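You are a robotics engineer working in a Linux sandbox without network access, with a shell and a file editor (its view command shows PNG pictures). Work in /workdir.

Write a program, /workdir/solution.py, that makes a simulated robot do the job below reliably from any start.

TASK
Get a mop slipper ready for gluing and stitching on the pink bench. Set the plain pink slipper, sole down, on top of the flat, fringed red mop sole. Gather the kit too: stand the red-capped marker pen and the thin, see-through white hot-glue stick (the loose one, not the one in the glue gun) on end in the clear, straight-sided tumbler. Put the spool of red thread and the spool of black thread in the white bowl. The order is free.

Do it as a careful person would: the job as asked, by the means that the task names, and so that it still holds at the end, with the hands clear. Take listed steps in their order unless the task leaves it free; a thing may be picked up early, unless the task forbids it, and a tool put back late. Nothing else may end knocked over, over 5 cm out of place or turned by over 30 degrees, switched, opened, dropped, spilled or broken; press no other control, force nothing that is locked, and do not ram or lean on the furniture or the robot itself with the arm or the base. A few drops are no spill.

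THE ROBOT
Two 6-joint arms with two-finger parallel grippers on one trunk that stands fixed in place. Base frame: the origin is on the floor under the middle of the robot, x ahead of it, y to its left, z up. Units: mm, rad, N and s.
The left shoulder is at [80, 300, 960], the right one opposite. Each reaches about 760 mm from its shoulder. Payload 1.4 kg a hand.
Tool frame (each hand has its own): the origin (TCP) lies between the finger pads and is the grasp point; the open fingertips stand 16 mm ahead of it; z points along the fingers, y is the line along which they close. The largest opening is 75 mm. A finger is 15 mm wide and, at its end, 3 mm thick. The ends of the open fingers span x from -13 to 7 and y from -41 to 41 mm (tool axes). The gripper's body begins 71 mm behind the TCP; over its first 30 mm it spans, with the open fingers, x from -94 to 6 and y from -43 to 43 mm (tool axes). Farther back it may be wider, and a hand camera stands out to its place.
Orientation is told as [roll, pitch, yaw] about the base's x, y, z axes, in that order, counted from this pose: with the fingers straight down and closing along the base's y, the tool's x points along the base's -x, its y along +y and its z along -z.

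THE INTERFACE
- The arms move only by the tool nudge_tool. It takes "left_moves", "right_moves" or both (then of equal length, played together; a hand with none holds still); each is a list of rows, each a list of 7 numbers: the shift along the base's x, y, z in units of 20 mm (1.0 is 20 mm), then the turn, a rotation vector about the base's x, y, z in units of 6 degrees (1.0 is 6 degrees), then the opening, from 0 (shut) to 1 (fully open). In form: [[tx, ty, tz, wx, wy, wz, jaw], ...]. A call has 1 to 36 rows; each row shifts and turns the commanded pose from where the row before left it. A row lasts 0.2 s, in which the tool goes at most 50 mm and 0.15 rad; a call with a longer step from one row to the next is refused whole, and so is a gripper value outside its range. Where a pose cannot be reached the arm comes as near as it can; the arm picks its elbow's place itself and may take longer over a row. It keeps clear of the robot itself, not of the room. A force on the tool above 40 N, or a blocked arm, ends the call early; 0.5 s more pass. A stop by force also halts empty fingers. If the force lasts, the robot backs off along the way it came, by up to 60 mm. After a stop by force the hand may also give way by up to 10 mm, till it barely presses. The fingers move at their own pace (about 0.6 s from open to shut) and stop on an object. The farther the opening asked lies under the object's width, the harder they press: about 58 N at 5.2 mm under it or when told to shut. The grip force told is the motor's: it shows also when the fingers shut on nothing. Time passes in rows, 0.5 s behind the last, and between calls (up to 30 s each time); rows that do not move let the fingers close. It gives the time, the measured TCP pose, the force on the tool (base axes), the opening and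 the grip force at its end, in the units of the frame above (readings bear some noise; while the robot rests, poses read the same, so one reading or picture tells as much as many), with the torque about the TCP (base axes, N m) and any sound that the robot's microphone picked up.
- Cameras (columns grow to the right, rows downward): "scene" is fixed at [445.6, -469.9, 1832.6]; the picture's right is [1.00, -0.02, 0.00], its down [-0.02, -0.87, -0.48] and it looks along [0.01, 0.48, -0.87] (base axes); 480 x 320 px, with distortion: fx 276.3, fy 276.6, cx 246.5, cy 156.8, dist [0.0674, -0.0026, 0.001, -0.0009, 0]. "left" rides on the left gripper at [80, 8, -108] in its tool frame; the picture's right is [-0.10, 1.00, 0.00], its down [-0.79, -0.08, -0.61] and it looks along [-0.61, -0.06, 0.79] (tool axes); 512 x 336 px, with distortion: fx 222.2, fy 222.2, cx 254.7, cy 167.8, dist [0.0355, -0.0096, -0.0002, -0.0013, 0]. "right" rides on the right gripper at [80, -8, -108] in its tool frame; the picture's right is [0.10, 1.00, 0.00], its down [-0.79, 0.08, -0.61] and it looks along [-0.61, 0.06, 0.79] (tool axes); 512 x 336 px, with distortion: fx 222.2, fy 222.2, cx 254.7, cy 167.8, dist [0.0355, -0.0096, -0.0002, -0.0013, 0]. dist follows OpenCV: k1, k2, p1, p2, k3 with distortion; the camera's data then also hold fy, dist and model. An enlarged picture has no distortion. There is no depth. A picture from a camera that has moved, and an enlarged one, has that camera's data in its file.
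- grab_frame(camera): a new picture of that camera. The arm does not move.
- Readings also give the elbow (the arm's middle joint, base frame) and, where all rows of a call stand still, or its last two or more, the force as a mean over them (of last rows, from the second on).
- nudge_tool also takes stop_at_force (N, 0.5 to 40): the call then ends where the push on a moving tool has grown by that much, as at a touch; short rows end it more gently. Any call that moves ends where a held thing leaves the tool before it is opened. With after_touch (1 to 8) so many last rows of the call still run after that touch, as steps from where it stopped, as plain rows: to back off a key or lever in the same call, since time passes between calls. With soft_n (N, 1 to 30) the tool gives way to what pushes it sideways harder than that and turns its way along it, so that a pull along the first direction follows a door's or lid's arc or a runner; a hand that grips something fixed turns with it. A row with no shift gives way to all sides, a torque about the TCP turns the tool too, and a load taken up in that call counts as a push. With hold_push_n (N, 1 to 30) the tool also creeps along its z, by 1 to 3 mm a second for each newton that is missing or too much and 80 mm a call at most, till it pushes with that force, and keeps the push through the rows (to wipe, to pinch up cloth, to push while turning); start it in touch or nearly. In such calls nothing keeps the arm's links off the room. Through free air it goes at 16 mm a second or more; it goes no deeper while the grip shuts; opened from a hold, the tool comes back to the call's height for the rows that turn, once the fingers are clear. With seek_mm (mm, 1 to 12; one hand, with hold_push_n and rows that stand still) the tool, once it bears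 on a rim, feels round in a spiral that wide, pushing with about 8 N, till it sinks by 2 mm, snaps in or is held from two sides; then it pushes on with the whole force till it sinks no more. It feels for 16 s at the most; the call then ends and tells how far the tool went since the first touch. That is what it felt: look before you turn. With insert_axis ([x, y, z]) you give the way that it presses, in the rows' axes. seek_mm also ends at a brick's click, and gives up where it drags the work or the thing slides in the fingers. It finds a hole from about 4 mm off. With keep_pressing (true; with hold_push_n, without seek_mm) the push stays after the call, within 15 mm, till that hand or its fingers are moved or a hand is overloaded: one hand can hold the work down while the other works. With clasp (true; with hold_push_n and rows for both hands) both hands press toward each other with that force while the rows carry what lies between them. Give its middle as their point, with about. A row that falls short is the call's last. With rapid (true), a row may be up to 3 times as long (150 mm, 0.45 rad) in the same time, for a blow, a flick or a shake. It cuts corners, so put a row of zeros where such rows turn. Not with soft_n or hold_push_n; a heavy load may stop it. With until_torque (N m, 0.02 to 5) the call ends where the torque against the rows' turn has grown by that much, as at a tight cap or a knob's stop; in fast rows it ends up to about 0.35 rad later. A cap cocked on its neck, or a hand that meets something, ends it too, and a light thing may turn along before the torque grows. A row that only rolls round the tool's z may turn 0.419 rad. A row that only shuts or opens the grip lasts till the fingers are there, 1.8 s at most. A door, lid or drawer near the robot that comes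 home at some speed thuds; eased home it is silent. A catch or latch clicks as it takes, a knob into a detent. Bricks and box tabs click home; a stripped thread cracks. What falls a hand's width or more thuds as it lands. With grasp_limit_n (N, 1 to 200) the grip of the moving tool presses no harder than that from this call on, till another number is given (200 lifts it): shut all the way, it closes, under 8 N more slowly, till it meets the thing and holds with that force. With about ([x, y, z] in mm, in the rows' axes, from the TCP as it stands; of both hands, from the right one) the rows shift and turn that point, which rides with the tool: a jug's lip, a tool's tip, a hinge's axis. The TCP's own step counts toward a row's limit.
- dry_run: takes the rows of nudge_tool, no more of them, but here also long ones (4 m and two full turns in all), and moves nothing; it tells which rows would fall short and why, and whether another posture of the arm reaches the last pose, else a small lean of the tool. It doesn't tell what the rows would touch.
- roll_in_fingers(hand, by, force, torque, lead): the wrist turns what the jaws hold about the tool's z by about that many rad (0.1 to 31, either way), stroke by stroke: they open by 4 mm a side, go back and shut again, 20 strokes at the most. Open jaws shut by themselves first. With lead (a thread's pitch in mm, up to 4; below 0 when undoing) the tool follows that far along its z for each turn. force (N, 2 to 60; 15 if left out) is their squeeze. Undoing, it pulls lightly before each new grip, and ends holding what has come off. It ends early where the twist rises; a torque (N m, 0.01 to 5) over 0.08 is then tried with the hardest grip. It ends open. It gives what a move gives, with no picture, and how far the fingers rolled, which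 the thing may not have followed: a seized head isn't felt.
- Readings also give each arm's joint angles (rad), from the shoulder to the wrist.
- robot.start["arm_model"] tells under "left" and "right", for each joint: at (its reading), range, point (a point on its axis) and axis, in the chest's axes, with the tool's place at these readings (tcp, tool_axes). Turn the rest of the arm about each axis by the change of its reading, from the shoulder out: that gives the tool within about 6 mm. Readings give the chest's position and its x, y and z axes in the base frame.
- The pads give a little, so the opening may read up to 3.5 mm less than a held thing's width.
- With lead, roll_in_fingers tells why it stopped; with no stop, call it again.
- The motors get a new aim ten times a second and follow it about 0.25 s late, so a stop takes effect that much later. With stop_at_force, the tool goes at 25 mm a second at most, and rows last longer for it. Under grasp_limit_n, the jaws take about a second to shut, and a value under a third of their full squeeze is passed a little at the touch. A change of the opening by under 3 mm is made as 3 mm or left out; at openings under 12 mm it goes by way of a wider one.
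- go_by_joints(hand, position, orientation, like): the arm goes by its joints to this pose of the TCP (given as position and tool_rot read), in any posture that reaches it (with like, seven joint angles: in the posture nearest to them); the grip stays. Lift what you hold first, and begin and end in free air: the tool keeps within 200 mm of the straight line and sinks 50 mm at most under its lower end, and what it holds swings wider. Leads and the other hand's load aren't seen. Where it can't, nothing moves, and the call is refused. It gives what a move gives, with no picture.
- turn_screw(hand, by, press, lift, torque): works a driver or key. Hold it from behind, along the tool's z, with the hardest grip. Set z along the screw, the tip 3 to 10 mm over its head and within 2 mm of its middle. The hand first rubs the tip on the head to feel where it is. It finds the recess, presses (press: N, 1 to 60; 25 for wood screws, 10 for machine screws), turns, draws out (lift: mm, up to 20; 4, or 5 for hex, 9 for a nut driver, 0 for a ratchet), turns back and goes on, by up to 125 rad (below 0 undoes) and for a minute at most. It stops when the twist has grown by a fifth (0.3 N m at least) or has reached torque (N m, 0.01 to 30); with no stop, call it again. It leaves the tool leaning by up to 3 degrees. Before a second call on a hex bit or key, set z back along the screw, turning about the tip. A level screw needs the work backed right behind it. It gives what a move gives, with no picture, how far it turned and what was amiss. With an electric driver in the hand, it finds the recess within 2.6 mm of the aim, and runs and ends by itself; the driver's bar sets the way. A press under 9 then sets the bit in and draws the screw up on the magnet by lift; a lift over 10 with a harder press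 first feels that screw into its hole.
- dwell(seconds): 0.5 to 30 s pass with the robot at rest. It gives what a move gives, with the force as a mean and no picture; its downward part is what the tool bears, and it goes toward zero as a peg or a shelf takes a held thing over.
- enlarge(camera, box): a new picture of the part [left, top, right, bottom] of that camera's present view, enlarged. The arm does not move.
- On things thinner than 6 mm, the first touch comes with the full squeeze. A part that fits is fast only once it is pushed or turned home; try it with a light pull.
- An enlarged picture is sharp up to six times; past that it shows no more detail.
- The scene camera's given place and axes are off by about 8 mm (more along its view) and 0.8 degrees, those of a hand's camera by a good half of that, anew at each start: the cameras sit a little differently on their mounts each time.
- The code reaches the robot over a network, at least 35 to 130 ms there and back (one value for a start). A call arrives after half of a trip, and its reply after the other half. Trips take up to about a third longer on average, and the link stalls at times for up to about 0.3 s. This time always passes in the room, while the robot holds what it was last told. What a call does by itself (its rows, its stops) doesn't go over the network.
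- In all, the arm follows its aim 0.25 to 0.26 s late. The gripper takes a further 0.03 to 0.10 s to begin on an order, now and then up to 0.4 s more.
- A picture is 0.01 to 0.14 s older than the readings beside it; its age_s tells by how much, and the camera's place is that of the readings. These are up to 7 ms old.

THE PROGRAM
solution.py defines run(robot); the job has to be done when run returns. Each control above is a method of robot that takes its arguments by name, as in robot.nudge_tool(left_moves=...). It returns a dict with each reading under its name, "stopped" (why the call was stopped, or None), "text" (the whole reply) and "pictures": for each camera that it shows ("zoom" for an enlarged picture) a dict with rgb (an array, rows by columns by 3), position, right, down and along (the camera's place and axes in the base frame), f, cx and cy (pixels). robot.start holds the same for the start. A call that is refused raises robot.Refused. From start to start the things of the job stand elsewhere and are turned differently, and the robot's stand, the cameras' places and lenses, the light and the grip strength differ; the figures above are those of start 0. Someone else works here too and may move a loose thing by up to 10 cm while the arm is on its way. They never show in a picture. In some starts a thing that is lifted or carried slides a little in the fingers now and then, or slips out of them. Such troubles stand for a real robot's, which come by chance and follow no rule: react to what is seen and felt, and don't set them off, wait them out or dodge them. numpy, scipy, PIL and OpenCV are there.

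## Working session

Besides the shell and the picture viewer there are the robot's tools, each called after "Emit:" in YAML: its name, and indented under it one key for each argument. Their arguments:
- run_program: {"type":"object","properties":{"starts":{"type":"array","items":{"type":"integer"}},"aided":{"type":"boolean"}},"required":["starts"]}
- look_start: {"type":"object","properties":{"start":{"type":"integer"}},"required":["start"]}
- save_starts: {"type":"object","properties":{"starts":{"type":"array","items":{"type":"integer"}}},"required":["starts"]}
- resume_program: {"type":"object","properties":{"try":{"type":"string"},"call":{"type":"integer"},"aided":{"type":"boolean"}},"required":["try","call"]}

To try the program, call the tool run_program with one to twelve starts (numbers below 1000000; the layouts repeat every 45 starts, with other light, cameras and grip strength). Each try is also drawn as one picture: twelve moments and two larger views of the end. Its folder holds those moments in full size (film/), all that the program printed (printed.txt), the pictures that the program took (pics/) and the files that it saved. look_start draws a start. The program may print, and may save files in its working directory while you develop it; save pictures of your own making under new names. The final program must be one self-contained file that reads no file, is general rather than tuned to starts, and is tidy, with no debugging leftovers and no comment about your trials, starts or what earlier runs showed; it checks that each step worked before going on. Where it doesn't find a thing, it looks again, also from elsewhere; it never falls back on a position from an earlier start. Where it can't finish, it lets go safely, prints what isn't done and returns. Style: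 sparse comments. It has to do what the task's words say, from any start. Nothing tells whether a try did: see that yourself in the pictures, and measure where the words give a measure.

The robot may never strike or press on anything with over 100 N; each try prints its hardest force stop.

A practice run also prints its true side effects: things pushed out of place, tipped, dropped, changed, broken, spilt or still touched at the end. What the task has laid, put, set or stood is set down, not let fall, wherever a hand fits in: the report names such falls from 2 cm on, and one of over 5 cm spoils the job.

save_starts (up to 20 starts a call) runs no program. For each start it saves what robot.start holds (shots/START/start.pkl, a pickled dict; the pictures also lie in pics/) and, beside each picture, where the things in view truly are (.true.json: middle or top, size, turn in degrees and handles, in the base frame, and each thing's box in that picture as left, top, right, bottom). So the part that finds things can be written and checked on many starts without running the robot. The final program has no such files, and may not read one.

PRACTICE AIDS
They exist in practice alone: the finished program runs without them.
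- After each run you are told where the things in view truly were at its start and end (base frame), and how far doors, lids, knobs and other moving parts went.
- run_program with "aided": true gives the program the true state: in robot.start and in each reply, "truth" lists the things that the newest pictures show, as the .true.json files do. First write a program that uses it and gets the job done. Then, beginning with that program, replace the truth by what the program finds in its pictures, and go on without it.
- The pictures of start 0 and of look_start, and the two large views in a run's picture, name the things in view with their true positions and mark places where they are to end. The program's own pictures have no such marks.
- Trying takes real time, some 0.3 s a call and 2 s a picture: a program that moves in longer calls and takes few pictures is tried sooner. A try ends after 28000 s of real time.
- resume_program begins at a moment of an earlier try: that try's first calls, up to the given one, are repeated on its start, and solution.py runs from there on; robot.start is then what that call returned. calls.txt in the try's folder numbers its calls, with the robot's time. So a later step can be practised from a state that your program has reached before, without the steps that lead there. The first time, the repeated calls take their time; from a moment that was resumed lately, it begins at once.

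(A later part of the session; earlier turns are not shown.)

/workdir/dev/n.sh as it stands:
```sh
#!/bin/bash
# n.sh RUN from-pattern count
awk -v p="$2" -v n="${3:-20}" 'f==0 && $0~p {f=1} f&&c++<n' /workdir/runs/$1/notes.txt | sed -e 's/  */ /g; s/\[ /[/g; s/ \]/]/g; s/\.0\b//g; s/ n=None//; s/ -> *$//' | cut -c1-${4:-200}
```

Emit:
run_program:
  starts: [13,16,17,18,20,22,25,29,32,34]
  aided: true

```text
start 13: the program ran to its end; ended at 340 s after 193 calls; force stops 1, the hardest at 40 N; side effects: none; picture: runs/019_start13/film.png
truly, at the start (base frame, mm): thread spool middle [681.0, -102.0, 821.0], turned -164.0 degrees; white bowl middle [520.0, 0.0, 831.0], turned 161.0 degrees; thread spool middle [638.0, -165.0, 821.0], turned -73.0 degrees; glue stick middle [531.0, -269.0, 803.0], turned -117.0 degrees; tumbler middle [674.0, -308.0, 855.0], turned 3.0 degrees; marker pen middle [546.0, -399.0, 809.0], turned 28.0 degrees; right-foot plain slipper middle [600.0, 161.0, 834.0], turned 0.0 degrees; mop sole middle [586.0, 398.0, 808.0], turned -159.0 degrees; mending drawer middle [670.0, -283.0, 673.0], slid to 0.0 (shut 0.0, open 340.0); craft drawer middle [670.0, 250.0, 673.0], slid to 0.0 (shut 0.0, open 340.0)
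truly, at the end (base frame, mm): thread spool middle [532.0, 7.0, 828.0], turned -168.0 degrees; white bowl middle [520.0, 0.0, 831.0], turned 161.0 degrees; thread spool middle [517.0, -17.0, 828.0], turned -12.0 degrees; tumbler middle [674.0, -308.0, 855.0], turned 3.0 degrees; marker pen middle [658.0, -311.0, 876.0], turned 29.0 degrees; right-foot plain slipper middle [583.0, 398.0, 850.0], turned 18.0 degrees; mop sole middle [587.0, 399.0, 808.0], turned -160.0 degrees
truly, parts that move: mending drawer slides from 0 (shut) to 340 (open) mm: 0 at the start, 0 to 0 on the way, 0 at the end; craft drawer slides from 0 (shut) to 340 (open) mm: 0 at the start, 0 to 0 on the way, 0 at the end; glue gun trigger slides from 0 (shut) to 14 (open) mm: -0 at the start, -0 to -0 on the way, -0 at the end; glue gun switch slides from 0 (shut) to 12 (open) mm: 0 at the start, 0 to 0 on the way, 0 at the end; loaded glue stick slides from 0 (shut) to 80 (open) mm: 0 at the start, 0 to 0 on the way, 0 at the end

start 16: the program ran to its end; ended at 457 s after 229 calls; force stops 0; side effects: none; picture: runs/019_start16/film.png
truly, at the start (base frame, mm): thread spool middle [713.0, -162.0, 821.0], turned -32.0 degrees; white bowl middle [535.0, 50.0, 831.0], turned 74.0 degrees; thread spool middle [675.0, -52.0, 821.0], turned -13.0 degrees; glue stick middle [480.0, -151.0, 803.0], turned 72.0 degrees; tumbler middle [633.0, -165.0, 855.0], turned 89.0 degrees; marker pen middle [594.0, -356.0, 809.0], turned -165.0 degrees; right-foot plain slipper middle [600.0, 211.0, 834.0], turned 0.0 degrees; mop sole middle [537.0, 448.0, 808.0], turned -89.0 degrees; craft drawer middle [670.0, 300.0, 673.0], slid to 0.0 (shut 0.0, open 340.0);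 mending drawer middle [670.0, -233.0, 673.0], slid to 0.0 (shut 0.0, open 340.0)
truly, at the end (base frame, mm): thread spool middle [547.0, 59.0, 828.0], turned -14.0 degrees; white bowl middle [535.0, 50.0, 831.0], turned 74.0 degrees; thread spool middle [675.0, -52.0, 821.0], turned -13.0 degrees; glue stick middle [626.0, -71.0, 851.0], turned 104.0 degrees; tumbler middle [619.0, -75.0, 855.0], turned 88.0 degrees; marker pen middle [612.0, -88.0, 876.0], turned -106.0 degrees; right-foot plain slipper middle [539.0, 449.0, 850.0], turned 90.0 degrees; mop sole middle [537.0, 448.0, 808.0], turned -89.0 degrees
truly, parts that move: craft drawer slides from 0 (shut) to 340 (open) mm: 0 at the start, 0 to 0 on the way, 0 at the end; mending drawer slides from 0 (shut) to 340 (open) mm: 0 at the start, 0 to 0 on the way, 0 at the end; glue gun trigger slides from 0 (shut) to 14 (open) mm: -0 at the start, -0 to -0 on the way, -0 at the end; loaded glue stick slides from 0 (shut) to 80 (open) mm: 0 at the start, 0 to 0 on the way, 0 at the end; glue gun switch slides from 0 (shut) to 12 (open) mm: 0 at the start, 0 to 0 on the way, 0 at the end
Not done: the black spool is not in its place (bowl).

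start 17: the program ran to its end; ended at 333 s after 196 calls; force stops 0; side effects: none; picture: runs/019_start17/film.png
truly, at the start (base frame, mm): thread spool middle [658.0, -107.0, 821.0], turned 2.0 degrees; white bowl middle [532.0, -90.0, 831.0], turned -164.0 degrees; thread spool middle [576.0, -226.0, 821.0], turned 123.0 degrees; glue stick middle [558.0, -314.0, 803.0], turned 81.0 degrees; tumbler middle [726.0, -295.0, 855.0], turned 114.0 degrees; marker pen middle [632.0, -350.0, 809.0], turned -73.0 degrees; right-foot plain slipper middle [576.0, 118.0, 834.0], turned 0.0 degrees; mop sole middle [663.0, 282.0, 808.0], turned 6.0 degrees; mending drawer middle [670.0, -333.0, 673.0], slid to 0.0 (shut 0.0, open 340.0); craft drawer middle [670.0, 200.0, 673.0], slid to 0.0 (shut 0.0, open 340.0)
truly, at the end (base frame, mm): thread spool middle [548.0, -82.0, 828.0], turned 29.0 degrees; white bowl middle [532.0, -90.0, 831.0], turned -164.0 degrees; thread spool middle [514.0, -98.0, 828.0], turned 139.0 degrees; tumbler middle [726.0, -295.0, 855.0], turned 114.0 degrees; marker pen middle [735.0, -296.0, 877.0], turned 1.0 degrees; right-foot plain slipper middle [664.0, 282.0, 850.0], turned 7.0 degrees; mop sole middle [664.0, 282.0, 808.0], turned 6.0 degrees
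truly, parts that move: mending drawer slides from 0 (shut) to 340 (open) mm: 0 at the start, 0 to 0 on the way, 0 at the end; craft drawer slides from 0 (shut) to 340 (open) mm: 0 at the start, 0 to 0 on the way, 0 at the end; glue gun trigger slides from 0 (shut) to 14 (open) mm: -0 at the start, -0 to -0 on the way, -0 at the end; glue gun switch slides from 0 (shut) to 12 (open) mm: 0 at the start, 0 to 0 on the way, 0 at the end; loaded glue stick slides from 0 (shut) to 80 (open) mm: 0 at the start, 0 to 0 on the way, 0 at the end

start 18: the program ran to its end; ended at 316 s after 169 calls; force stops 1, the hardest at 40 N; side effects: none; picture: runs/019_start18/film.png
truly, at the start (base frame, mm): thread spool middle [780.0, 11.0, 821.0], turned 148.0 degrees; white bowl middle [590.0, 30.0, 831.0], turned 0.0 degrees; thread spool middle [636.0, -86.0, 821.0], turned 143.0 degrees; glue stick middle [535.0, -114.0, 803.0], turned -46.0 degrees; tumbler middle [777.0, -182.0, 855.0], turned -163.0 degrees; marker pen middle [527.0, -275.0, 809.0], turned 68.0 degrees; right-foot plain slipper middle [650.0, 211.0, 834.0], turned 0.0 degrees; mop sole middle [701.0, 420.0, 808.0], turned 20.0 degrees; craft drawer middle [720.0, 300.0, 673.0], slid to 0.0 (shut 0.0, open 340.0); mending drawer middle [720.0, -233.0, 673.0], slid to 0.0 (shut 0.0, open 340.0)
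truly, at the end (base frame, mm): thread spool middle [775.0, 11.0, 821.0], turned 155.0 degrees; white bowl middle [590.0, 30.0, 831.0], turned 0.0 degrees; thread spool middle [608.0, 41.0, 828.0], turned 134.0 degrees; tumbler middle [777.0, -182.0, 855.0], turned -163.0 degrees; marker pen middle [785.0, -176.0, 877.0], turned -88.0 degrees; right-foot plain slipper middle [706.0, 426.0, 850.0], turned 19.0 degrees; mop sole middle [705.0, 416.0, 808.0], turned 19.0 degrees
truly, parts that move: craft drawer slides from 0 (shut) to 340 (open) mm: 0 at the start, 0 to 0 on the way, 0 at the end; mending drawer slides from 0 (shut) to 340 (open) mm: 0 at the start, 0 to 0 on the way, 0 at the end; glue gun trigger slides from 0 (shut) to 14 (open) mm: -0 at the start, -0 to -0 on the way, -0 at the end
Not done: the red spool is not in its place (bowl).

start 20: the program ran to its end; ended at 310 s after 186 calls; force stops 1, the hardest at 40 N; side effects: none; picture: runs/019_start20/film.png
truly, at the start (base frame, mm): thread spool middle [659.0, -106.0, 821.0], turned -153.0 degrees; white bowl middle [533.0, -42.0, 831.0], turned -87.0 degrees; thread spool middle [679.0, -275.0, 821.0], turned 37.0 degrees; glue stick middle [486.0, -177.0, 803.0], turned 167.0 degrees; tumbler middle [555.0, -260.0, 855.0], turned 114.0 degrees; marker pen middle [612.0, -386.0, 809.0], turned 164.0 degrees; right-foot plain slipper middle [636.0, 164.0, 834.0], turned 3.0 degrees; mop sole middle [644.0, 382.0, 808.0], turned 177.0 degrees; mending drawer middle [670.0, -333.0, 673.0], slid to 0.0 (shut 0.0, open 340.0); craft drawer middle [670.0, 200.0, 673.0], slid to 0.0 (shut 0.0, open 340.0)
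truly, at the end (base frame, mm): thread spool middle [551.0, -34.0, 828.0], turned -162.0 degrees; white bowl middle [533.0, -42.0, 831.0], turned -87.0 degrees; thread spool middle [517.0, -54.0, 828.0], turned 18.0 degrees; glue stick middle [555.0, -280.0, 858.0], turned -107.0 degrees; tumbler middle [555.0, -260.0, 855.0], turned 114.0 degrees; marker pen middle [545.0, -254.0, 877.0], turned -37.0 degrees; right-foot plain slipper middle [644.0, 379.0, 850.0], turned -5.0 degrees; mop sole middle [644.0, 382.0, 808.0], turned 177.0 degrees
truly, parts that move: mending drawer slides from 0 (shut) to 340 (open) mm: 0 at the start, 0 to 0 on the way, 0 at the end; craft drawer slides from 0 (shut) to 340 (open) mm: 0 at the start, 0 to 0 on the way, 0 at the end; glue gun trigger slides from 0 (shut) to 14 (open) mm: -0 at the start, -0 to -0 on the way, -0 at the end; loaded glue stick slides from 0 (shut) to 80 (open) mm: 0 at the start, 0 to 0 on the way, 0 at the end

start 22: the program ran to its end; ended at 325 s after 184 calls; force stops 0; side effects: none; picture: runs/019_start22/film.png
truly, at the start (base frame, mm): thread spool middle [675.0, -244.0, 821.0], turned -130.0 degrees; white bowl middle [649.0, -28.0, 831.0], turned 94.0 degrees; thread spool middle [588.0, -152.0, 821.0], turned -11.0 degrees; glue stick middle [480.0, -178.0, 803.0], turned 127.0 degrees; tumbler middle [585.0, -299.0, 855.0], turned -36.0 degrees; marker pen middle [580.0, -415.0, 809.0], turned -146.0 degrees; right-foot plain slipper middle [699.0, 152.0, 834.0], turned 169.0 degrees; mop sole middle [536.0, 410.0, 808.0], turned -90.0 degrees; mending drawer middle [670.0, -283.0, 673.0], slid to 0.0 (shut 0.0, open 340.0); craft drawer middle [670.0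, 250.0, 673.0], slid to 0.0 (shut 0.0, open 340.0)
truly, at the end (base frame, mm): thread spool middle [665.0, -20.0, 828.0], turned -56.0 degrees; white bowl middle [649.0, -28.0, 831.0], turned 94.0 degrees; thread spool middle [639.0, -33.0, 828.0], turned -1.0 degrees; glue stick middle [596.0, -310.0, 857.0], turned -21.0 degrees; tumbler middle [585.0, -299.0, 855.0], turned -36.0 degrees; marker pen middle [586.0, -290.0, 877.0], turned 51.0 degrees; right-foot plain slipper middle [532.0, 416.0, 850.0], turned -92.0 degrees; mop sole middle [536.0, 410.0, 808.0], turned -90.0 degrees
truly, parts that move: mending drawer slides from 0 (shut) to 340 (open) mm: 0 at the start, 0 to 0 on the way, 0 at the end; craft drawer slides from 0 (shut) to 340 (open) mm: 0 at the start, 0 to 0 on the way, 0 at the end; glue gun trigger slides from 0 (shut) to 14 (open) mm: -0 at the start, -0 to -0 on the way, -0 at the end; glue gun switch slides from 0 (shut) to 12 (open) mm: 0 at the start, 0 to 0 on the way, 0 at the end; loaded glue stick slides from 0 (shut) to 80 (open) mm: 0 at the start, 0 to 0 on the way, 0 at the end

start 25: the program ran to its end; ended at 315 s after 187 calls; force stops 0; side effects: none; picture: runs/019_start25/film.png
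truly, at the start (base frame, mm): thread spool middle [677.0, -303.0, 821.0], turned -167.0 degrees; white bowl middle [638.0, -68.0, 831.0], turned 0.0 degrees; thread spool middle [524.0, -154.0, 821.0], turned 132.0 degrees; glue stick middle [670.0, -238.0, 803.0], turned -8.0 degrees; tumbler middle [632.0, -414.0, 855.0], turned 106.0 degrees; marker pen middle [533.0, -390.0, 809.0], turned 85.0 degrees; right-foot plain slipper middle [658.0, 142.0, 834.0], turned -171.0 degrees; mop sole middle [674.0, 319.0, 808.0], turned 5.0 degrees; mending drawer middle [720.0, -333.0, 673.0], slid to 0.0 (shut 0.0, open 340.0); craft drawer middle [720.0, 200.0, 673.0], slid to 0.0 (shut 0.0, open 340.0)
truly, at the end (base frame, mm): thread spool middle [646.0, -52.0, 828.0], turned -135.0 degrees; white bowl middle [638.0, -68.0, 831.0], turned 0.0 degrees; thread spool middle [630.0, -75.0, 828.0], turned 136.0 degrees; tumbler middle [632.0, -414.0, 855.0], turned 106.0 degrees; marker pen middle [641.0, -405.0, 877.0], turned -52.0 degrees; right-foot plain slipper middle [676.0, 309.0, 850.0], turned -175.0 degrees; mop sole middle [675.0, 320.0, 808.0], turned 6.0 degrees
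truly, parts that move: mending drawer slides from 0 (shut) to 340 (open) mm: 0 at the start, 0 to 0 on the way, 0 at the end; craft drawer slides from 0 (shut) to 340 (open) mm: 0 at the start, 0 to 0 on the way, 0 at the end; glue gun trigger slides from 0 (shut) to 14 (open) mm: -0 at the start, -0 to -0 on the way, -0 at the end; loaded glue stick slides from 0 (shut) to 80 (open) mm: 0 at the start, 0 to 0 on the way, 0 at the end

start 29: the program ran to its end; ended at 348 s after 207 calls; force stops 0; side effects: none; picture: runs/019_start29/film.png
truly, at the start (base frame, mm): thread spool middle [720.0, -106.0, 821.0], turned -162.0 degrees; white bowl middle [563.0, -73.0, 831.0], turned 0.0 degrees; thread spool middle [630.0, -208.0, 821.0], turned 71.0 degrees; glue stick middle [540.0, -210.0, 803.0], turned 90.0 degrees; tumbler middle [705.0, -429.0, 855.0], turned -90.0 degrees; marker pen middle [601.0, -330.0, 809.0], turned 110.0 degrees; right-foot plain slipper middle [617.0, 98.0, 834.0], turned -169.0 degrees; mop sole middle [624.0, 365.0, 808.0], turned 92.0 degrees; mending drawer middle [720.0, -333.0, 673.0], slid to 0.0 (shut 0.0, open 340.0); craft drawer middle [720.0, 200.0, 673.0], slid to 0.0 (shut 0.0, open 340.0)
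truly, at the end (base frame, mm): thread spool middle [578.0, -71.0, 828.0], turned -160.0 degrees; white bowl middle [563.0, -73.0, 831.0], turned 0.0 degrees; thread spool middle [547.0, -83.0, 828.0], turned 95.0 degrees; tumbler middle [705.0, -429.0, 855.0], turned -90.0 degrees; marker pen middle [711.0, -423.0, 877.0], turned 12.0 degrees; right-foot plain slipper middle [632.0, 368.0, 850.0], turned -87.0 degrees; mop sole middle [623.0, 365.0, 808.0], turned 92.0 degrees
truly, parts that move: mending drawer slides from 0 (shut) to 340 (open) mm: 0 at the start, 0 to 0 on the way, 0 at the end; craft drawer slides from 0 (shut) to 340 (open) mm: 0 at the start, 0 to 0 on the way, 0 at the end; glue gun trigger slides from 0 (shut) to 14 (open) mm: -0 at the start, -0 to -0 on the way, -0 at the end; glue gun switch slides from 0 (shut) to 12 (open) mm: 0 at the start, 0 to 0 on the way, 0 at the end; loaded glue stick slides from 0 (shut) to 80 (open) mm: 0 at the start, 0 to 0 on the way, 0 at the end
Not done: the slipper is not in its place (mop sole).

start 32: the program ran to its end; ended at 412 s after 262 calls; force stops 0; side effects: none; picture: runs/019_start32/film.png
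truly, at the start (base frame, mm): thread spool middle [769.0, -244.0, 821.0], turned -14.0 degrees; white bowl middle [540.0, -70.0, 831.0], turned 0.0 degrees; thread spool middle [668.0, -265.0, 821.0], turned 88.0 degrees; glue stick middle [478.0, -275.0, 803.0], turned 121.0 degrees; tumbler middle [587.0, -407.0, 855.0], turned 33.0 degrees; marker pen middle [574.0, -256.0, 809.0], turned 49.0 degrees; right-foot plain slipper middle [569.0, 72.0, 834.0], turned 1.0 degrees; mop sole middle [710.0, 257.0, 808.0], turned 178.0 degrees; mending drawer middle [670.0, -333.0, 673.0], slid to 0.0 (shut 0.0, open 340.0); craft drawer middle [670.0, 200.0, 673.0], slid to 0.0 (shut 0.0, open 340.0)
truly, at the end (base frame, mm): thread spool middle [557.0, -64.0, 828.0], turned 7.0 degrees; white bowl middle [540.0, -70.0, 831.0], turned 0.0 degrees; thread spool middle [526.0, -75.0, 828.0], turned 124.0 degrees; glue stick middle [597.0, -420.0, 857.0], turned -31.0 degrees; tumbler middle [587.0, -407.0, 855.0], turned 34.0 degrees; marker pen middle [584.0, -397.0, 877.0], turned -66.0 degrees; right-foot plain slipper middle [709.0, 258.0, 850.0], turned 0.0 degrees; mop sole middle [713.0, 255.0, 808.0], turned 178.0 degrees
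truly, parts that move: mending drawer slides from 0 (shut) to 340 (open) mm: 0 at the start, 0 to 0 on the way, 0 at the end; craft drawer slides from 0 (shut) to 340 (open) mm: 0 at the start, 0 to 0 on the way, 0 at the end; glue gun trigger slides from 0 (shut) to 14 (open) mm: -0 at the start, -0 to -0 on the way, -0 at the end; loaded glue stick slides from 0 (shut) to 80 (open) mm: 0 at the start, 0 to 0 on the way, 0 at the end; glue gun switch slides from 0 (shut) to 12 (open) mm: 0 at the start, 0 to 0 on the way, 0 at the end

start 34: the program ran to its end; ended at 371 s after 210 calls; force stops 0; side effects: none; picture: runs/019_start34/film.png
truly, at the start (base frame, mm): thread spool middle [773.0, -152.0, 821.0], turned -33.0 degrees; white bowl middle [536.0, 4.0, 831.0], turned -175.0 degrees; thread spool middle [656.0, -65.0, 821.0], turned -111.0 degrees; glue stick middle [540.0, -203.0, 803.0], turned 95.0 degrees; tumbler middle [626.0, -387.0, 855.0], turned -70.0 degrees; marker pen middle [498.0, -336.0, 809.0], turned -54.0 degrees; right-foot plain slipper middle [640.0, 166.0, 834.0], turned -5.0 degrees; mop sole middle [549.0, 429.0, 808.0], turned -108.0 degrees; mending drawer middle [670.0, -283.0, 673.0], slid to 0.0 (shut 0.0, open 340.0); craft drawer middle [670.0, 250.0, 673.0], slid to 0.0 (shut 0.0, open 340.0)
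truly, at the end (base frame, mm): thread spool middle [534.0, -9.0, 821.0], turned -101.0 degrees; white bowl middle [536.0, 4.0, 831.0], turned -175.0 degrees; thread spool middle [554.0, 18.0, 828.0], turned -127.0 degrees; glue stick middle [635.0, -382.0, 855.0], turned -117.0 degrees; tumbler middle [626.0, -387.0, 855.0], turned -70.0 degrees; marker pen middle [616.0, -380.0, 877.0], turned -21.0 degrees; right-foot plain slipper middle [547.0, 421.0, 850.0], turned 71.0 degrees; mop sole middle [550.0, 429.0, 808.0], turned -108.0 degrees
truly, parts that move: mending drawer slides from 0 (shut) to 340 (open) mm: 0 at the start, 0 to 0 on the way, 0 at the end; craft drawer slides from 0 (shut) to 340 (open) mm: 0 at the start, 0 to 0 on the way, 0 at the end; glue gun trigger slides from 0 (shut) to 14 (open) mm: -0 at the start, -0 to -0 on the way, -0 at the end
```

```bash
cd /workdir/dev; python3 s.py 019; for r in 13 18 20; do grep -n -B4 -A3 STOPPED ../runs/019_start$r/notes.txt | cut -c1-220; echo; done
```

```text
019_start13    OK  | sl  4/ 178/0 sp 14/ 0 sp 17/ 0 ma 16/102/8 gl? | t337 cpu 60  ['stopped in row 5 (left hand): the force '] 
019_start16    BAD spool | sl  2/ 179/0 sp 15/ 0 sp 173/ 0 ma 15/103/8 gl  8/100/7 | t455 cpu 122  ['something is in the way', 'no way to reach the black spool', 'no way to reach the black spool', 'no way to reach the black spool', 'no way to reach the black spool', 'no way to reach the black spool', 'no way to reach the black spool'] Not done: the black spool is not in its place (bowl).
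019_start17    OK  | sl  0/   1/0 sp 18/ 0 sp 20/ 0 ma  9/90/9 gl? | t330 cpu 64  ['the marker has moved'] 
019_start18    BAD spool | sl 10/   0/0 sp 186/ 0 sp 21/ 0 ma 10/90/9 gl? | t314 cpu 66  ['stopped in row 3 (left hand): the force '] Not done: the red spool is not in its place (bowl).
019_start20    OK  | sl  3/ 178/0 sp 20/ 0 sp 20/ 0 ma 12/90/9 gl 20/83/8 | t308 cpu 58  ['stopped in row 6 (left hand): the force '] 
019_start22    OK  | sl  7/  -2/0 sp 18/ 0 sp 11/ 0 ma  9/90/9 gl 16/73/8 | t322 cpu 61   
019_start25    OK  | sl 11/ 179/0 sp 18/ 0 sp 11/ 0 ma 13/90/9 gl? | t313 cpu 70   
019_start29    OK  | sl  9/-179/0 sp 15/ 0 sp 19/ 0 ma  8/90/9 gl? | t343 cpu 67  ['the black spool has gone'] Not done: the slipper is not in its place (mop sole).
019_start32    OK  | sl  5/-178/0 sp 18/ 0 sp 15/ 0 ma 10/90/9 gl 16/78/8 | t410 cpu 74  ['stopped in row 8 (right hand): the held ', 'the marker has moved'] 
019_start34    OK  | sl  9/ 179/0 sp 13/90 sp 23/ 0 ma 12/90/9 gl 10/104/7 | t368 cpu 87  ['the tumbler does not keep its place'] 
78- 59 fuse [left] -> mop s:[0.99,0.16] 
79- 59 fuse [scene] -> mop s:[0.92,0.44] bowl:[1.00,0.20] 
80- 59 look [left,mop sole] ->  
81- 59 last_look [left,mop sole,Move(c2.0 p[573.1 393.  866.8] pitch24 gap75)] -> [573.1 393.  866.8] 
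82: 60 STOPPED stopped in row 5 (left hand): the force on the tool passed its limit at 40 N (the readings are from after the stop); the commanded pose is now the measured one
83- 60 SETBACK in go stopped in row 5 (left hand): the force on the tool passed its limit at 40 N (the readings are from after the stop); the commanded pose is now the measured one
84- 61 set_jaw [75] ->  gap 75.0 at [570.4 393.4 871.4]
85- 62 go [[570.4 393.4 936.4],12] ->  err [ 1.7  0.2 -2.9] F [0.5, 0.4, -0.5] gap 75.0 n=None 

75- 55 fuse [left] ->  
76- 55 fuse [scene] -> mop s:[0.98,0.67] red s:[1.00,0.95] 
77- 55 look [left,mop sole] ->  
78- 55 last_look [left,mop sole,Move(c0.0 p[687.5 413.  868.6] pitch44 gap75)] -> [687.6 413.1 868.6] 
79: 58 STOPPED stopped in row 3 (left hand): the force on the tool passed its limit at 40 N (the readings are from after the stop); the commanded pose is now the measured one
80- 58 SETBACK in go stopped in row 3 (left hand): the force on the tool passed its limit at 40 N (the readings are from after the stop); the commanded pose is now the measured one
81- 59 set_jaw [75] ->  gap 74.8 at [687.1 418.  871.6]
82- 60 go [[687.1 418.  936.6],12] ->  err [ 0.  -1.8 -8.1] F [-1.9, 0.2, -2.1] gap 74.8 n=None 

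78- 56 fuse [scene] -> mop s:[0.87,0.60] 
79- 56 search [mop sole,25] -> [0.75,S,[644.8 382.2 800. ]] 
80- 56 look [left,mop sole] ->  
81- 56 last_look [left,mop sole,Move(c2.0 p[631.1 381.6 868.6] pitch32 gap75)] -> [630.9 381.6 868.6] 
82: 57 STOPPED stopped in row 6 (left hand): the force on the tool passed its limit at 40 N (the readings are from after the stop); the commanded pose is now the measured one
83- 57 SETBACK in go stopped in row 6 (left hand): the force on the tool passed its limit at 40 N (the readings are from after the stop); the commanded pose is now the measured one
84- 58 set_jaw [75] ->  gap 74.9 at [629.7 383.  871.3]
85- 59 go [[629.7 383.  936.3],12] ->  err [ 1.   0.  -0.7] F [-8.1, -0.8, -2.8] gap 74.8 n=None 
```

```bash
cd /workdir/dev; grep -v -E "^ *[0-9]+ (fuse |taking|go )" ../runs/019_start16/notes.txt | sed -e 's/  */ /g; s/\[ /[/g' | cut -c1-170 | tail -90
```

```text
185 search [black spool,25] -> [0.81,S,[676.5 -49.6 800. ]] 
185 in_place [black spool,scene] -> False 
185 drawing [right,black spool] -> Move(c37.5 p[675.8 -60.5 843.3] pitch78 gap0) [18.8 -46.3 0. ]
185 drawing [left,black spool] -> None
185 choose -> [right,black spool,draw] 
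185 drawing [right,black spool] -> Move(c37.5 p[675.8 -60.5 843.3] pitch78 gap0) [18.8 -46.3 0. ]
186 set_jaw [0] -> gap 0.0 at [233.5 -300.7 972.2]
187 travel [right,[675.8 -60.5 893.3]] -> err [-1. 0.3 1.6] gap 0.0 
189 search [black spool,25] -> [0.77,S,[676.2 -50.1 800. ]] 
189 look [right,black spool] -> 
189 drawing [right,black spool] -> None
189 SETBACK in approach no way to reach the black spool
190 set_jaw [14] -> gap 13.9 at [674.8 -60.1 894.8]
191 travel [right,[235. -300. 975.]] -> err [-1.3 1.5 -1.7] gap 13.9 
191 withdraw [right] -> 
193 search [black spool,25] -> [0.84,S,[676.4 -49.8 800. ]] 
193 in_place [black spool,scene] -> False 
193 drawing [right,black spool] -> Move(c37.6 p[675.7 -60.7 843.3] pitch78 gap0) [18.8 -46.3 0. ]
193 drawing [left,black spool] -> None
193 choose -> [right,black spool,draw] 
193 drawing [right,black spool] -> Move(c37.6 p[675.7 -60.7 843.3] pitch78 gap0) [18.8 -46.3 0. ]
194 set_jaw [0] -> gap 0.0 at [232.8 -298.7 972.8]
195 travel [right,[675.7 -60.7 893.3]] -> err [-2.5 -1.9 1.5] gap 0.0 
197 search [black spool,25] -> [0.76,S,[676.1 -50.1 800. ]] 
197 look [right,black spool] -> 
197 drawing [right,black spool] -> None
197 SETBACK in approach no way to reach the black spool
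198 set_jaw [14] -> gap 13.9 at [673.1 -62.6 894.6]
199 travel [right,[235. -300. 975.]] -> err [-1.6 -1. -1.6] gap 13.9 
199 withdraw [right] -> 
201 search [black spool,25] -> [0.83,S,[676.4 -49.8 800. ]] 
201 in_place [black spool,scene] -> False 
201 drawing [right,black spool] -> Move(c37.5 p[675.6 -60.8 843.3] pitch78 gap0) [18.8 -46.3 0. ]
201 drawing [left,black spool] -> None
201 choose -> [right,black spool,draw] 
201 drawing [right,black spool] -> Move(c37.5 p[675.6 -60.8 843.3] pitch78 gap0) [18.8 -46.3 0. ]
202 set_jaw [0] -> gap 0.0 at [232.8 -301.1 972.5]
203 travel [right,[675.6 -60.8 893.3]] -> err [-2. -0.8 3.2] gap 0.0 
205 search [black spool,25] -> [0.77,S,[676.1 -50.2 800. ]] 
205 look [right,black spool] -> 
205 drawing [right,black spool] -> None
205 SETBACK in approach no way to reach the black spool
206 set_jaw [14] -> gap 13.9 at [673.2 -61.6 893.5]
207 travel [right,[235. -300. 975.]] -> err [-0.8 -2.3 -2.8] gap 13.9 
207 withdraw [right] -> 
209 search [black spool,25] -> [0.84,S,[676.4 -49.8 800. ]] 
209 in_place [black spool,scene] -> False 
209 drawing [right,black spool] -> Move(c37.2 p[675.6 -60.8 843.3] pitch78 gap0) [18.8 -46.3 0. ]
209 drawing [left,black spool] -> None
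209 choose -> [right,black spool,draw] 
209 drawing [right,black spool] -> Move(c37.2 p[675.6 -60.8 843.3] pitch78 gap0) [18.8 -46.3 0. ]
210 set_jaw [0] -> gap 0.0 at [233.9 -302.4 971.9]
211 travel [right,[675.6 -60.8 893.3]] -> err [-1.5 -1.7 -0.9] gap 0.0 
213 search [black spool,25] -> [0.76,S,[676. -50.4 800. ]] 
213 look [right,black spool] -> 
213 drawing [right,black spool] -> None
213 SETBACK in approach no way to reach the black spool
214 set_jaw [14] -> gap 13.9 at [674.1 -62.2 892.5]
215 travel [right,[235. -300. 975.]] -> err [-1.5 -1.1 -2.7] gap 13.9 
215 withdraw [right] -> 
217 search [black spool,25] -> [0.83,S,[676.4 -49.7 800. ]] 
217 in_place [black spool,scene] -> False 
217 drawing [right,black spool] -> Move(c37.6 p[675.6 -60.8 843.3] pitch78 gap0) [18.8 -46.3 0. ]
217 drawing [left,black spool] -> None
217 choose -> [right,black spool,draw] 
217 drawing [right,black spool] -> Move(c37.6 p[675.6 -60.8 843.3] pitch78 gap0) [18.8 -46.3 0. ]
218 set_jaw [0] -> gap 0.0 at [232.6 -301.3 971.6]
219 travel [right,[675.6 -60.8 893.3]] -> err [-1.3 -0.7 -1.5] gap 0.0 
221 search [black spool,25] -> [0.76,S,[676.1 -50.1 800. ]] 
221 look [right,black spool] -> 
221 drawing [right,black spool] -> None
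221 SETBACK in approach no way to reach the black spool
222 set_jaw [14] -> gap 13.9 at [674.4 -61.4 892.2]
223 travel [right,[235. -300. 975.]] -> err [0.6 -1.6 -2.7] gap 13.9 
223 withdraw [right] -> 
225 search [black spool,25] -> [0.86,S,[676.2 -50.2 800. ]] 
225 in_place [black spool,scene] -> False 
225 choose -> 
226 search [slipper,25] -> [0.75,rest,[538.6 448.8 800. ]] 
226 in_place [slipper,scene] -> True 
227 in_bowl [red spool,scene] -> [1,[546.9 57.6 808. ]] 
227 in_place [red spool,scene] -> True 
228 search [tumbler,25] -> [0.76,S,[620.7 -73. 800. ]] 
228 in_tumbler [glue stick,scene] -> [0.71,[617.6 -78.2 853.1]] 
228 in_place [glue stick,scene] -> True 
229 search [tumbler,25] -> [0.76,S,[620.7 -73. 800. ]] 
229 in_tumbler [marker,scene] -> [0.63,[620.8 -90.9 874.4]] 
229 in_place [marker,scene] -> True 
229 still_holds [] -> True 
230 cpu 122
```

```bash
cd /workdir/dev; grep -n -E "choose|SETBACK|in_place" ../runs/019_start29/notes.txt | cut -c1-150; echo; grep -n -E "choose|SETBACK|in_place" ../runs/019_start18/notes.txt | cut -c1-150; echo; grep -n -E "choose|SETBACK|in_place" ../runs/019_start16/notes.txt | cut -c1-150 | head -24;echo; grep -n -E "choose|SETBACK|in_place" ../runs/019_start34/notes.txt | cut -c1-150
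```

```text
46: 32 choose  -> [left,slipper,direct] 
86: 64 in_place [slipper,scene] -> True 
88: 64 choose  -> [right,red spool,direct] 
131: 94 in_place [red spool,scene] -> True 
133: 94 choose  -> [right,black spool,direct] 
140: 98 SETBACK in look the black spool has gone
156:109 in_place [black spool,scene] -> False 
158:109 choose  -> [right,black spool,direct] 
204:134 in_place [black spool,scene] -> True 
209:134 choose  -> [right,glue stick,direct] 
253:161 in_place [glue stick,scene] -> True 
255:161 choose  -> [right,marker,direct] 
300:198 in_place [marker,scene] -> True 
301:198 choose  ->  
304:199 in_place [slipper,scene] -> False 
307:200 in_place [red spool,scene] -> True 
310:201 in_place [black spool,scene] -> True 
314:202 in_place [glue stick,scene] -> True 
318:203 in_place [marker,scene] -> True 
326:203 choose  ->  
329:204 in_place [red spool,scene] -> True 
332:205 in_place [black spool,scene] -> True 
336:206 in_place [glue stick,scene] -> True 
340:207 in_place [marker,scene] -> True 

46: 32 choose  -> [left,slipper,direct] 
80: 58 SETBACK in go stopped in row 3 (left hand): the force on the tool passed its limit at 40 N (the readings are from after the stop); the commande
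90: 62 in_place [slipper,scene] -> True 
94: 62 choose  -> [right,black spool,direct] 
138: 90 in_place [black spool,scene] -> True 
142: 90 choose  -> [right,glue stick,direct] 
185:119 in_place [glue stick,scene] -> True 
194:119 choose  -> [right,marker,direct] 
238:146 in_place [marker,scene] -> True 
245:146 choose  -> [right,red spool,draw] 
272:165 in_place [red spool,scene] -> False 
279:165 choose  ->  
281:166 in_place [slipper,scene] -> True 
284:167 in_place [black spool,scene] -> True 
288:168 in_place [glue stick,scene] -> True 
292:169 in_place [marker,scene] -> True 

60: 40 choose  -> [left,slipper,direct] 
104: 74 in_place [slipper,scene] -> True 
108: 74 choose  -> [right,black spool,direct] 
119: 82 SETBACK in go something is in the way
128: 85 in_place [black spool,scene] -> False 
130: 85 choose  -> [right,red spool,direct] 
173:116 in_place [red spool,scene] -> True 
177:116 choose  -> [right,glue stick,direct] 
223:146 in_place [glue stick,scene] -> True 
230:146 choose  -> [right,marker,direct] 
276:174 in_place [marker,scene] -> True 
283:174 choose  -> [left,black spool,draw] 
300:181 SETBACK in approach no way to reach the black spool
309:185 in_place [black spool,scene] -> False 
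316:185 choose  -> [right,black spool,draw] 
325:189 SETBACK in approach no way to reach the black spool
332:193 in_place [black spool,scene] -> False 
339:193 choose  -> [right,black spool,draw] 
348:197 SETBACK in approach no way to reach the black spool
355:201 in_place [black spool,scene] -> False 
362:201 choose  -> [right,black spool,draw] 
371:205 SETBACK in approach no way to reach the black spool
378:209 in_place [black spool,scene] -> False 
385:209 choose  -> [right,black spool,draw] 

46: 32 choose  -> [left,slipper,direct] 
91: 60 in_place [slipper,scene] -> True 
95: 60 choose  -> [right,black spool,direct] 
140: 93 in_place [black spool,scene] -> True 
144: 93 choose  -> [right,glue stick,direct] 
186:118 SETBACK in approach the tumbler does not keep its place
226:145 in_place [glue stick,scene] -> True 
229:145 choose  -> [right,red spool,direct] 
273:173 in_place [red spool,scene] -> True 
275:173 choose  -> [right,marker,direct] 
319:205 in_place [marker,scene] -> True 
320:205 choose  ->  
322:206 in_place [slipper,scene] -> True 
325:207 in_place [red spool,scene] -> True 
328:208 in_place [black spool,scene] -> True 
332:209 in_place [glue stick,scene] -> True 
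336:210 in_place [marker,scene] -> True 
```

```bash
cd /workdir/dev; ./n.sh 019_start29 '^ *198 choose' 5; echo; ./n.sh 019_start29 '^ 94 choose' 24; echo;  ./n.sh 019_start18 '^146 choose' 35; echo; ./n.sh 019_start16 '^ 74 choose' 22
```

```text
198 choose
199 fuse [scene] -> mop s:[0.29,0.65] slipp:[1.00,1.00] 
199 search [mop sole,140] -> [0.36,S,[561.9 484.9 800.]] 
199 in_place [slipper,scene] -> False 
200 fuse [scene] -> bowl:[1.00,1.00] 

 94 choose -> [right,black spool,direct] 
 94 taking [right,black spool,False] -> Move(c0.8 p[626.9 -205.2 831.5] pitch30 gap64) 
 95 set_jaw [64] -> gap 64.3 at [233.5 -299.4 977.7]
 96 travel [right,[626.9 -205.2 901.5]] -> err [-1.8 1.9 0.4] gap 64.3 
 98 fuse [right] -> bowl:[1.00,0.44] black:[-0.01,1.00] 
 98 fuse [scene] -> bowl:[1.00,1.00] black:[0.01,0.68] glue :[1.00,0.55] 
 98 search [black spool,140] -> [0.44,S,[686.2 -231.6 800.]] 
 98 SETBACK in look the black spool has gone
 99 travel [right,[235. -300. 975.]] -> err [-1.4 -0. 1.6] gap 64.3 
 99 withdraw [right]
107 fuse [scene] -> bowl:[1.00,0.44] marke:[0.87,1.00] tumbl:[0.86,1.00] glue :[1.00,0.55] 
107 fuse [scene] -> bowl:[1.00,1.00] marke:[0.87,1.00] tumbl:[1.00,0.08] glue :[1.00,0.52] 
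107 fuse [scene] -> mop s:[0.91,0.31] bowl:[1.00,0.74] slipp:[1.00,0.62] 
107 fuse [scene] -> mop s:[0.95,0.86] slipp:[1.00,1.00] 
107 fuse [scene] -> bowl:[1.00,0.48] marke:[0.87,1.00] tumbl:[0.85,1.00] glue :[1.00,0.55] 
107 fuse [scene] -> bowl:[1.00,1.00] marke:[0.87,1.00] glue :[1.00,0.52] 
107 fuse [scene] -> mop s:[0.91,0.40] bowl:[1.00,0.46] slipp:[1.00,0.62] 
107 fuse [scene] -> mop s:[0.95,0.86] slipp:[1.00,1.00] 
107 search [black spool,280] -> [0.88,S,[698.6 -238.5 800.]] 
107 look_around []
109 fuse [scene] -> bowl:[1.00,1.00] marke:[0.83,0.44] black:[0.88,1.00] glue :[1.00,0.55] 
109 fuse [scene] -> bowl:[1.00,0.81] marke:[0.88,1.00] black:[0.87,1.00] glue :[0.99,0.55] 
109 search [black spool,25] -> [0.82,S,[698.4 -238.1 800.]] 
109 in_place [black spool,scene] -> False 

146 choose -> [right,red spool,draw] 
146 drawing [right,red spool] -> Move(c37.6 p[758.1 3.9 844.9] pitch72 gap0) [-29.9 -40.1 0.]
147 set_jaw [0] -> gap 0 at [233.4 -300.9 979.3]
148 travel [right,[758.1 3.9 894.9]] -> err [0.4 -0.3 4.] gap 0 
150 fuse [right] -> bowl:[0.71,0.04] red s:[0.89,1.00] 
150 fuse [scene] -> bowl:[1.00,0.81] red s:[0.98,1.00] tumbl:[1.00,0.65] 
150 look [right,red spool]
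150 drawing [right,red spool] -> Move(c36.2 p[758.9 1.2 844.9] pitch72 gap0) [-29.9 -40.1 0.]
154 go [[758.9 1.2 894.9]] -> err [2.8 0.4 15.1] F [1.8, 0.4, -0.7] gap 0 n=2 
154 approach [right,red spool,f,50] -> Move(c36.2 p[758.9 1.2 844.9] pitch72 gap0) 
156 go [[758.9 1.2 862.9]] -> err [0.8 0.1 4.2] F [2.1, 1.4, 0] gap 0 n=2 
158 fuse [right] -> bowl:[1.00,0.13] red s:[0.86,1.00] 
158 fuse [scene] -> bowl:[1.00,0.81] red s:[0.98,0.95] tumbl:[1.00,0.65] 
158 search [red spool,25] -> [0.86,S,[779.2 9.9 800.]] 
158 look [right,red spool]
158 last_look [right,red spool,Move(c36.2 p[758.9 1.2 844.9] pitch72 gap0)] -> [758.8 1.1 844.9] 
160 go [[727.9 -38. 878.4],12] -> err [-0.9 -0.7 -3.] F [4.1, 1.3, -2.7] gap 0 
160 draw [right,red spool]
161 set_jaw [14] -> gap 14 at [726.5 -39. 875.6]
162 go [[726.5 -39. 925.6],12] -> err [0.4 -0.4 -1.6] F [-1.2, -0.1, -2.9] gap 14 
163 travel [right,[235. -300. 975.]] -> err [-1.1 0.7 6.3] gap 14 
163 withdraw [right]
165 fuse [scene] -> bowl:[1.00,1.00] red s:[-0.02,1.00] 
165 fuse [scene] -> bowl:[1.00,1.00] red s:[-0.02,1.00] tumbl:[0.88,1.00] 
165 search [red spool,140] -> [0.94,S,[774.2 10.1 800.]] 
165 fuse [scene] -> bowl:[1.00,1.00] red s:[0.99,1.00] 
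165 fuse [scene] -> bowl:[1.00,1.00] red s:[0.99,1.00] tumbl:[0.88,1.00] 
165 in_place [red spool,scene] -> False 
165 taking [left,red spool,False]
165 taking [right,red spool,False]
165 taking [left,red spool,True]
165 taking [right,red spool,True]
165 drawing [left,red spool] -> None
165 drawing [right,red spool] -> None
165 choose

 74 choose -> [right,black spool,direct] 
 74 taking [right,black spool,False] -> Move(c1.4 p[673.6 -49.3 830.7] pitch48 gap48) 
 75 set_jaw [48] -> gap 48 at [234.5 -299.9 974.8]
 76 travel [right,[673.6 -49.3 900.7]] -> err [-0.8 0. 3.2] gap 48 
 78 fuse [right] -> bowl:[0.97,0.11] red s:[0.91,0.45] black:[0.34,0.91] 
 78 fuse [scene] -> bowl:[1.00,0.85] marke:[1.00,0.47] red s:[0.98,1.00] black:[0.84,1.00] tumbl:[-0.06,0.28] glue :[1.00,0.62] 
 78 search [black spool,140] -> [0.52,S,[676.1 -49. 800.]] 
 78 look [right,black spool]
 78 taking [right,black spool,False] -> Move(c1.1 p[673.3 -49.4 838.5] pitch51 gap48) 
 80 go [[673.3 -49.4 908.5]] -> err [-0.4 0.9 -1.9] F [1.3, 0.2, -2.7] gap 48 n=2 
 80 approach [right,black spool,f,70] -> Move(c1.1 p[673.3 -49.4 838.5] pitch51 gap48) 
 82 SETBACK in go something is in the way
 83 travel [right,[235. -300. 975.]] -> err [-1.4 -0.6 -1.5] gap 48 
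 83 withdraw [right]
 85 fuse [scene] -> bowl:[1.00,1.00] slipp:[1.00,0.15] marke:[0.91,0.24] black:[0.89,1.00] tumbl:[-0.05,0.88] glue :[0.98,0.79] 
 85 fuse [scene] -> bowl:[1.00,0.85] marke:[0.97,0.71] red s:[0.98,1.00] black:[0.87,1.00] tumbl:[-0.04,1.00] glue :[0.99,0.79] 
 85 search [black spool,25] -> [0.81,S,[676.4 -48.5 800.]] 
 85 search [tumbler,140] -> [0.78,S,[621.2 -71.2 800.]] 
 85 fuse [scene] -> bowl:[1.00,1.00] slipp:[1.00,0.15] marke:[0.88,0.53] black:[0.87,0.91] tumbl:[0.83,1.00] glue :[0.98,0.79] 
 85 fuse [scene] -> bowl:[1.00,0.85] marke:[0.94,1.00] red s:[0.98,1.00] black:[0.86,0.91] tumbl:[0.83,1.00] glue :[0.98,0.79] 
 85 in_place [black spool,scene] -> False 
 85 taking [right,red spool,False] -> Move(c1.1 p[711.6 -159.6 830.7] pitch48 gap64) 
```

```bash
cd /workdir/dev; ./n.sh 019_start34 '^ 93 choose' 52; cat v.py
```

```text
 93 choose -> [right,glue stick,direct] 
 93 taking [right,glue stick,False] -> Move(c2.2 p[544.7 -234.4 816.8] pitch8 gap35) 
 94 set_jaw [35.00] -> gap 34.7 at [231.1 -299.1 976.8]
 95 travel [right,[544.7 -234.4 886.8]] -> err [-1.2 1. 1.8] gap 34.7 
 97 fuse [right] -> marke:[1.00,0.32] glue :[0.92,0.86] 
 97 fuse [scene] -> bowl:[0.88,0.55] marke:[0.81,0.95] red s:[0.92,0.41] tumbl:[1.00,0.65] glue :[0.74,0.24] 
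 97 search [glue stick,25] -> [0.90,lying,[540.8 -199.2 800.]] 
 97 look [right,glue stick]
 97 taking [right,glue stick,False] -> Move(c2.3 p[544.3 -234.4 816.8] pitch8 gap35) 
 98 go [[544.3 -234.4 886.8]] -> err [-1.2 0.5 -4.1] F [-6.9, -0.2, -1.5] gap 34.7 n=2 
 98 approach [right,glue stick,f,70] -> Move(c2.3 p[544.3 -234.4 816.8] pitch8 gap35) 
 99 go [[544.3 -234.4 828.6]] -> err [-0.9 -0.7 -4.1] F [0.4, -0.1, 1.9] gap 34.7 n=2 
101 fuse [right] -> marke:[0.99,0.28] glue :[0.96,0.79] 
101 fuse [scene] -> bowl:[0.97,0.67] marke:[0.76,0.55] red s:[0.89,0.41] tumbl:[0.98,0.50] 
101 look [right,glue stick]
101 last_look [right,glue stick,Move(c2.3 p[544.3 -234.4 816.8] pitch8 gap35)] -> [544.3 -234.5 816.8] 
104 go [[544.3 -234.5 828.6]] -> err [0.7 -0.1 0.4] F [-1.2, -0.1, -2.3] gap 34.7 n=1.2 
105 go [[544.3 -234.5 812.8],6] -> err [1.9 0. 3.1] F [1, -0.5, 2.2] gap 34.7 
106 set_jaw [0] -> gap 6.1 at [544.3 -234.5 815.4]
107 set_jaw [0] -> gap 6.1 at [544.3 -234.5 815.4]
108 go [[544.3 -234.5 860.4],10] -> err [-0.6 0.5 -4.4] F [0.6, -1.1, -3] gap 6.1 TRUE [539, -203, 843] foot 840 tilt 1 yaw 95 d=[-0.9 -10.2 -0.8]
108 take [right,glue stick,False]
109 travel [right,[645.6 -406.6 1032.1]] -> err [0.2 -3.2 -6.3] gap 6.1 TRUE [645, -414, 988] foot 939 tilt 75 yaw 130 d=[0.4 -2.1 5.4]
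110 fuse [scene] -> bowl:[1.00,0.38] marke:[0.81,1.00] red s:[0.89,1.00] tumbl:[1.00,0.85] 
110 in_hand -> [0.59,[39.8 4.1 17.6]] turn [-0. 4.6 0.5] shift [0.9 4.1 -3.4]
110 look [right,tumbler]
111 travel [right,[619.4 -399.7 1043.8]] -> err [0.9 0.2 -4.1] gap 6.1 TRUE [635, -392, 1004] foot 954 tilt 94 yaw 50 d=[7.8 -2.6 5.1]
112 fuse [scene] -> bowl:[0.98,0.55] marke:[0.84,0.52] red s:[0.90,1.00] tumbl:[0.99,0.88] 
112 in_hand -> [0.77,[37.2 5.4 26.8]] turn [0. -6.2 0.1] shift [-2.6 1.3 9.2]
112 look [right,tumbler]
113 travel [right,[649.9 -389.7 1033.1]] -> err [-0.6 -0.2 8.2] gap 6.1 TRUE [649, -398, 1004] foot 954 tilt 76 yaw 167 d=[-7.1 -4.2 6.8]
114 fuse [scene] -> bowl:[1.00,0.35] marke:[0.80,1.00] red s:[0.89,1.00] tumbl:[1.00,0.88] 
114 in_hand -> [0.68,[38.3 4.9 20.3]] turn [-0. 5.1 0.3] shift [1.2 -0.4 -6.5]
114 look [right,tumbler]
115 travel [right,[636.2 -383. 1043.2]] -> err [-1. 0. 4.7] gap 6.1 TRUE [638, -398, 1014] foot 963 tilt 89 yaw -162 d=[-3.4 -6. 7.]
116 fuse [scene] -> bowl:[1.00,0.34] marke:[0.82,1.00] red s:[0.89,1.00] tumbl:[1.00,0.88] 
116 in_hand -> [0.79,[38.5 3.7 18.2]] turn [-0. 1.9 -0.1] shift [0.2 -1.2 -2.1]
116 look [right,tumbler]
117 travel [right,[630.1 -380.6 1042.8]] -> err [0.5 -1. 1.] gap 6.1 TRUE [643, -387, 1007] foot 957 tilt 89 yaw -101 d=[3.3 -5.6 3.8]
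118 fuse [scene] -> bowl:[0.98,0.55] marke:[0.83,0.98] red s:[0.89,1.00] tumbl:[1.00,0.88] 
118 in_hand -> [0.83,[36.4 6.2 22.1]] turn [-0. -4.4 0.4] shift [-2.1 2.5 3.9]
118 look [right,tumbler]
118 SETBACK in approach the tumbler does not keep its place
119 go [[630.6 -381.6 1063.7],12] -> err [-0.2 -0.1 -2.] F [0.2, 0.9, -3] gap 6.1 TRUE [643, -388, 1024] foot 973 tilt 89 yaw -105 d=[-0.5 -9.2 1.8]
121 travel [right,[543.7 -234. 856.]] -> err [2.1 -1.2 5.4] gap 6.1 TRUE [541, -204, 848] foot 844 tilt 1 yaw 95 d=[-7.6 -8.1 0.4]
129 fuse [scene] -> mop s:[0.99,0.14] bowl:[0.94,0.83] marke:[0.87,0.75] red s:[0.89,0.64] tumbl:[0.99,1.00] 
129 fuse [scene] -> mop s:[1.00,0.33] bowl:[0.95,0.85] slipp:[1.00,0.20] marke:[0.87,0.67] red s:[0.90,1.00] tumbl:[1.00,0.60] 
129 fuse [scene] -> mop s:[0.95,0.65] bowl:[0.95,0.85] slipp:[0.95,1.00] 
129 fuse [scene] -> mop s:[0.95,0.67] bowl:[0.91,0.45] slipp:[0.96,1.00] 
129 fuse [scene] -> mop s:[0.97,0.54] bowl:[0.94,0.83] slipp:[1.00,0.27] marke:[0.88,0.75] red s:[0.88,1.00] tumbl:[0.97,1.00] 
129 fuse [scene] -> bowl:[0.94,0.85] marke:[0.85,0.35] red s:[0.89,1.00] tumbl:[1.00,1.00] 
129 fuse [scene] -> mop s:[0.96,0.65] bowl:[0.95,0.83] slipp:[1.00,0.43] red s:[1.00,0.32] 
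"""overlay of fused views: python3 dev/v.py RUN call call ... (call = number in notes of the fuse line; picks camera by suffix e.g. 59r 59s)"""
from u import *
def getview(run,call,cam,nth=-1):
    L=load(run); V=pickle.load(open(f'/workdir/runs/{run}/views.pkl','rb'))
    v=[v for v in V if v[0]==call and v[1][0]==cam][nth]
    for i in range(call-1,0,-1):
        n,k,r=L[i]
        if r.get('pictures') and k.get('camera')==v[1] and np.allclose(pic(r)['cx'],v[5][0]) and np.allclose(pic(r)['f'],v[4][0]): break
    w=View(pic(r),v[1]); w.pose=v[3]; w.plain=v[7]
    return w,v[9],r
if __name__=='__main__':
    ims=[]
    for a in sys.argv[2:]:
        w,things,r=getview(sys.argv[1],int(a[:-1]),a[-1])
        im=show(w,[(SHAPES[n][k],P(x),None) for n,(k,x) in things.items()],int(os.environ.get('K',2)))
        cv2.putText(im,a,(5,20),0,.7,(255,255,0),2); ims.append(im)
    h=max(i.shape[0] for i in ims);w=max(i.shape[1] for i in ims)
    ims=[cv2.copyMakeBorder(i,0,h-i.shape[0],0,w-i.shape[1],0) for i in ims]
    c=int(os.environ.get('C',2)); ims+=[ims[0]*0]*(-len(ims)%c) if len(ims)>1 else []
    cv2.imwrite('/workdir/dev/a.png',np.vstack([np.hstack(ims[i:i+c]) for i in range(0,len(ims),c)]))
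```

```bash
cd /workdir/dev; K=1 C=2 python3 v.py 019_start16 78r 78s 85s; cp a.png b.png; K=1 C=2 python3 v.py 019_start29 199s 98r 98s 64s
```

```text
(no output)
```

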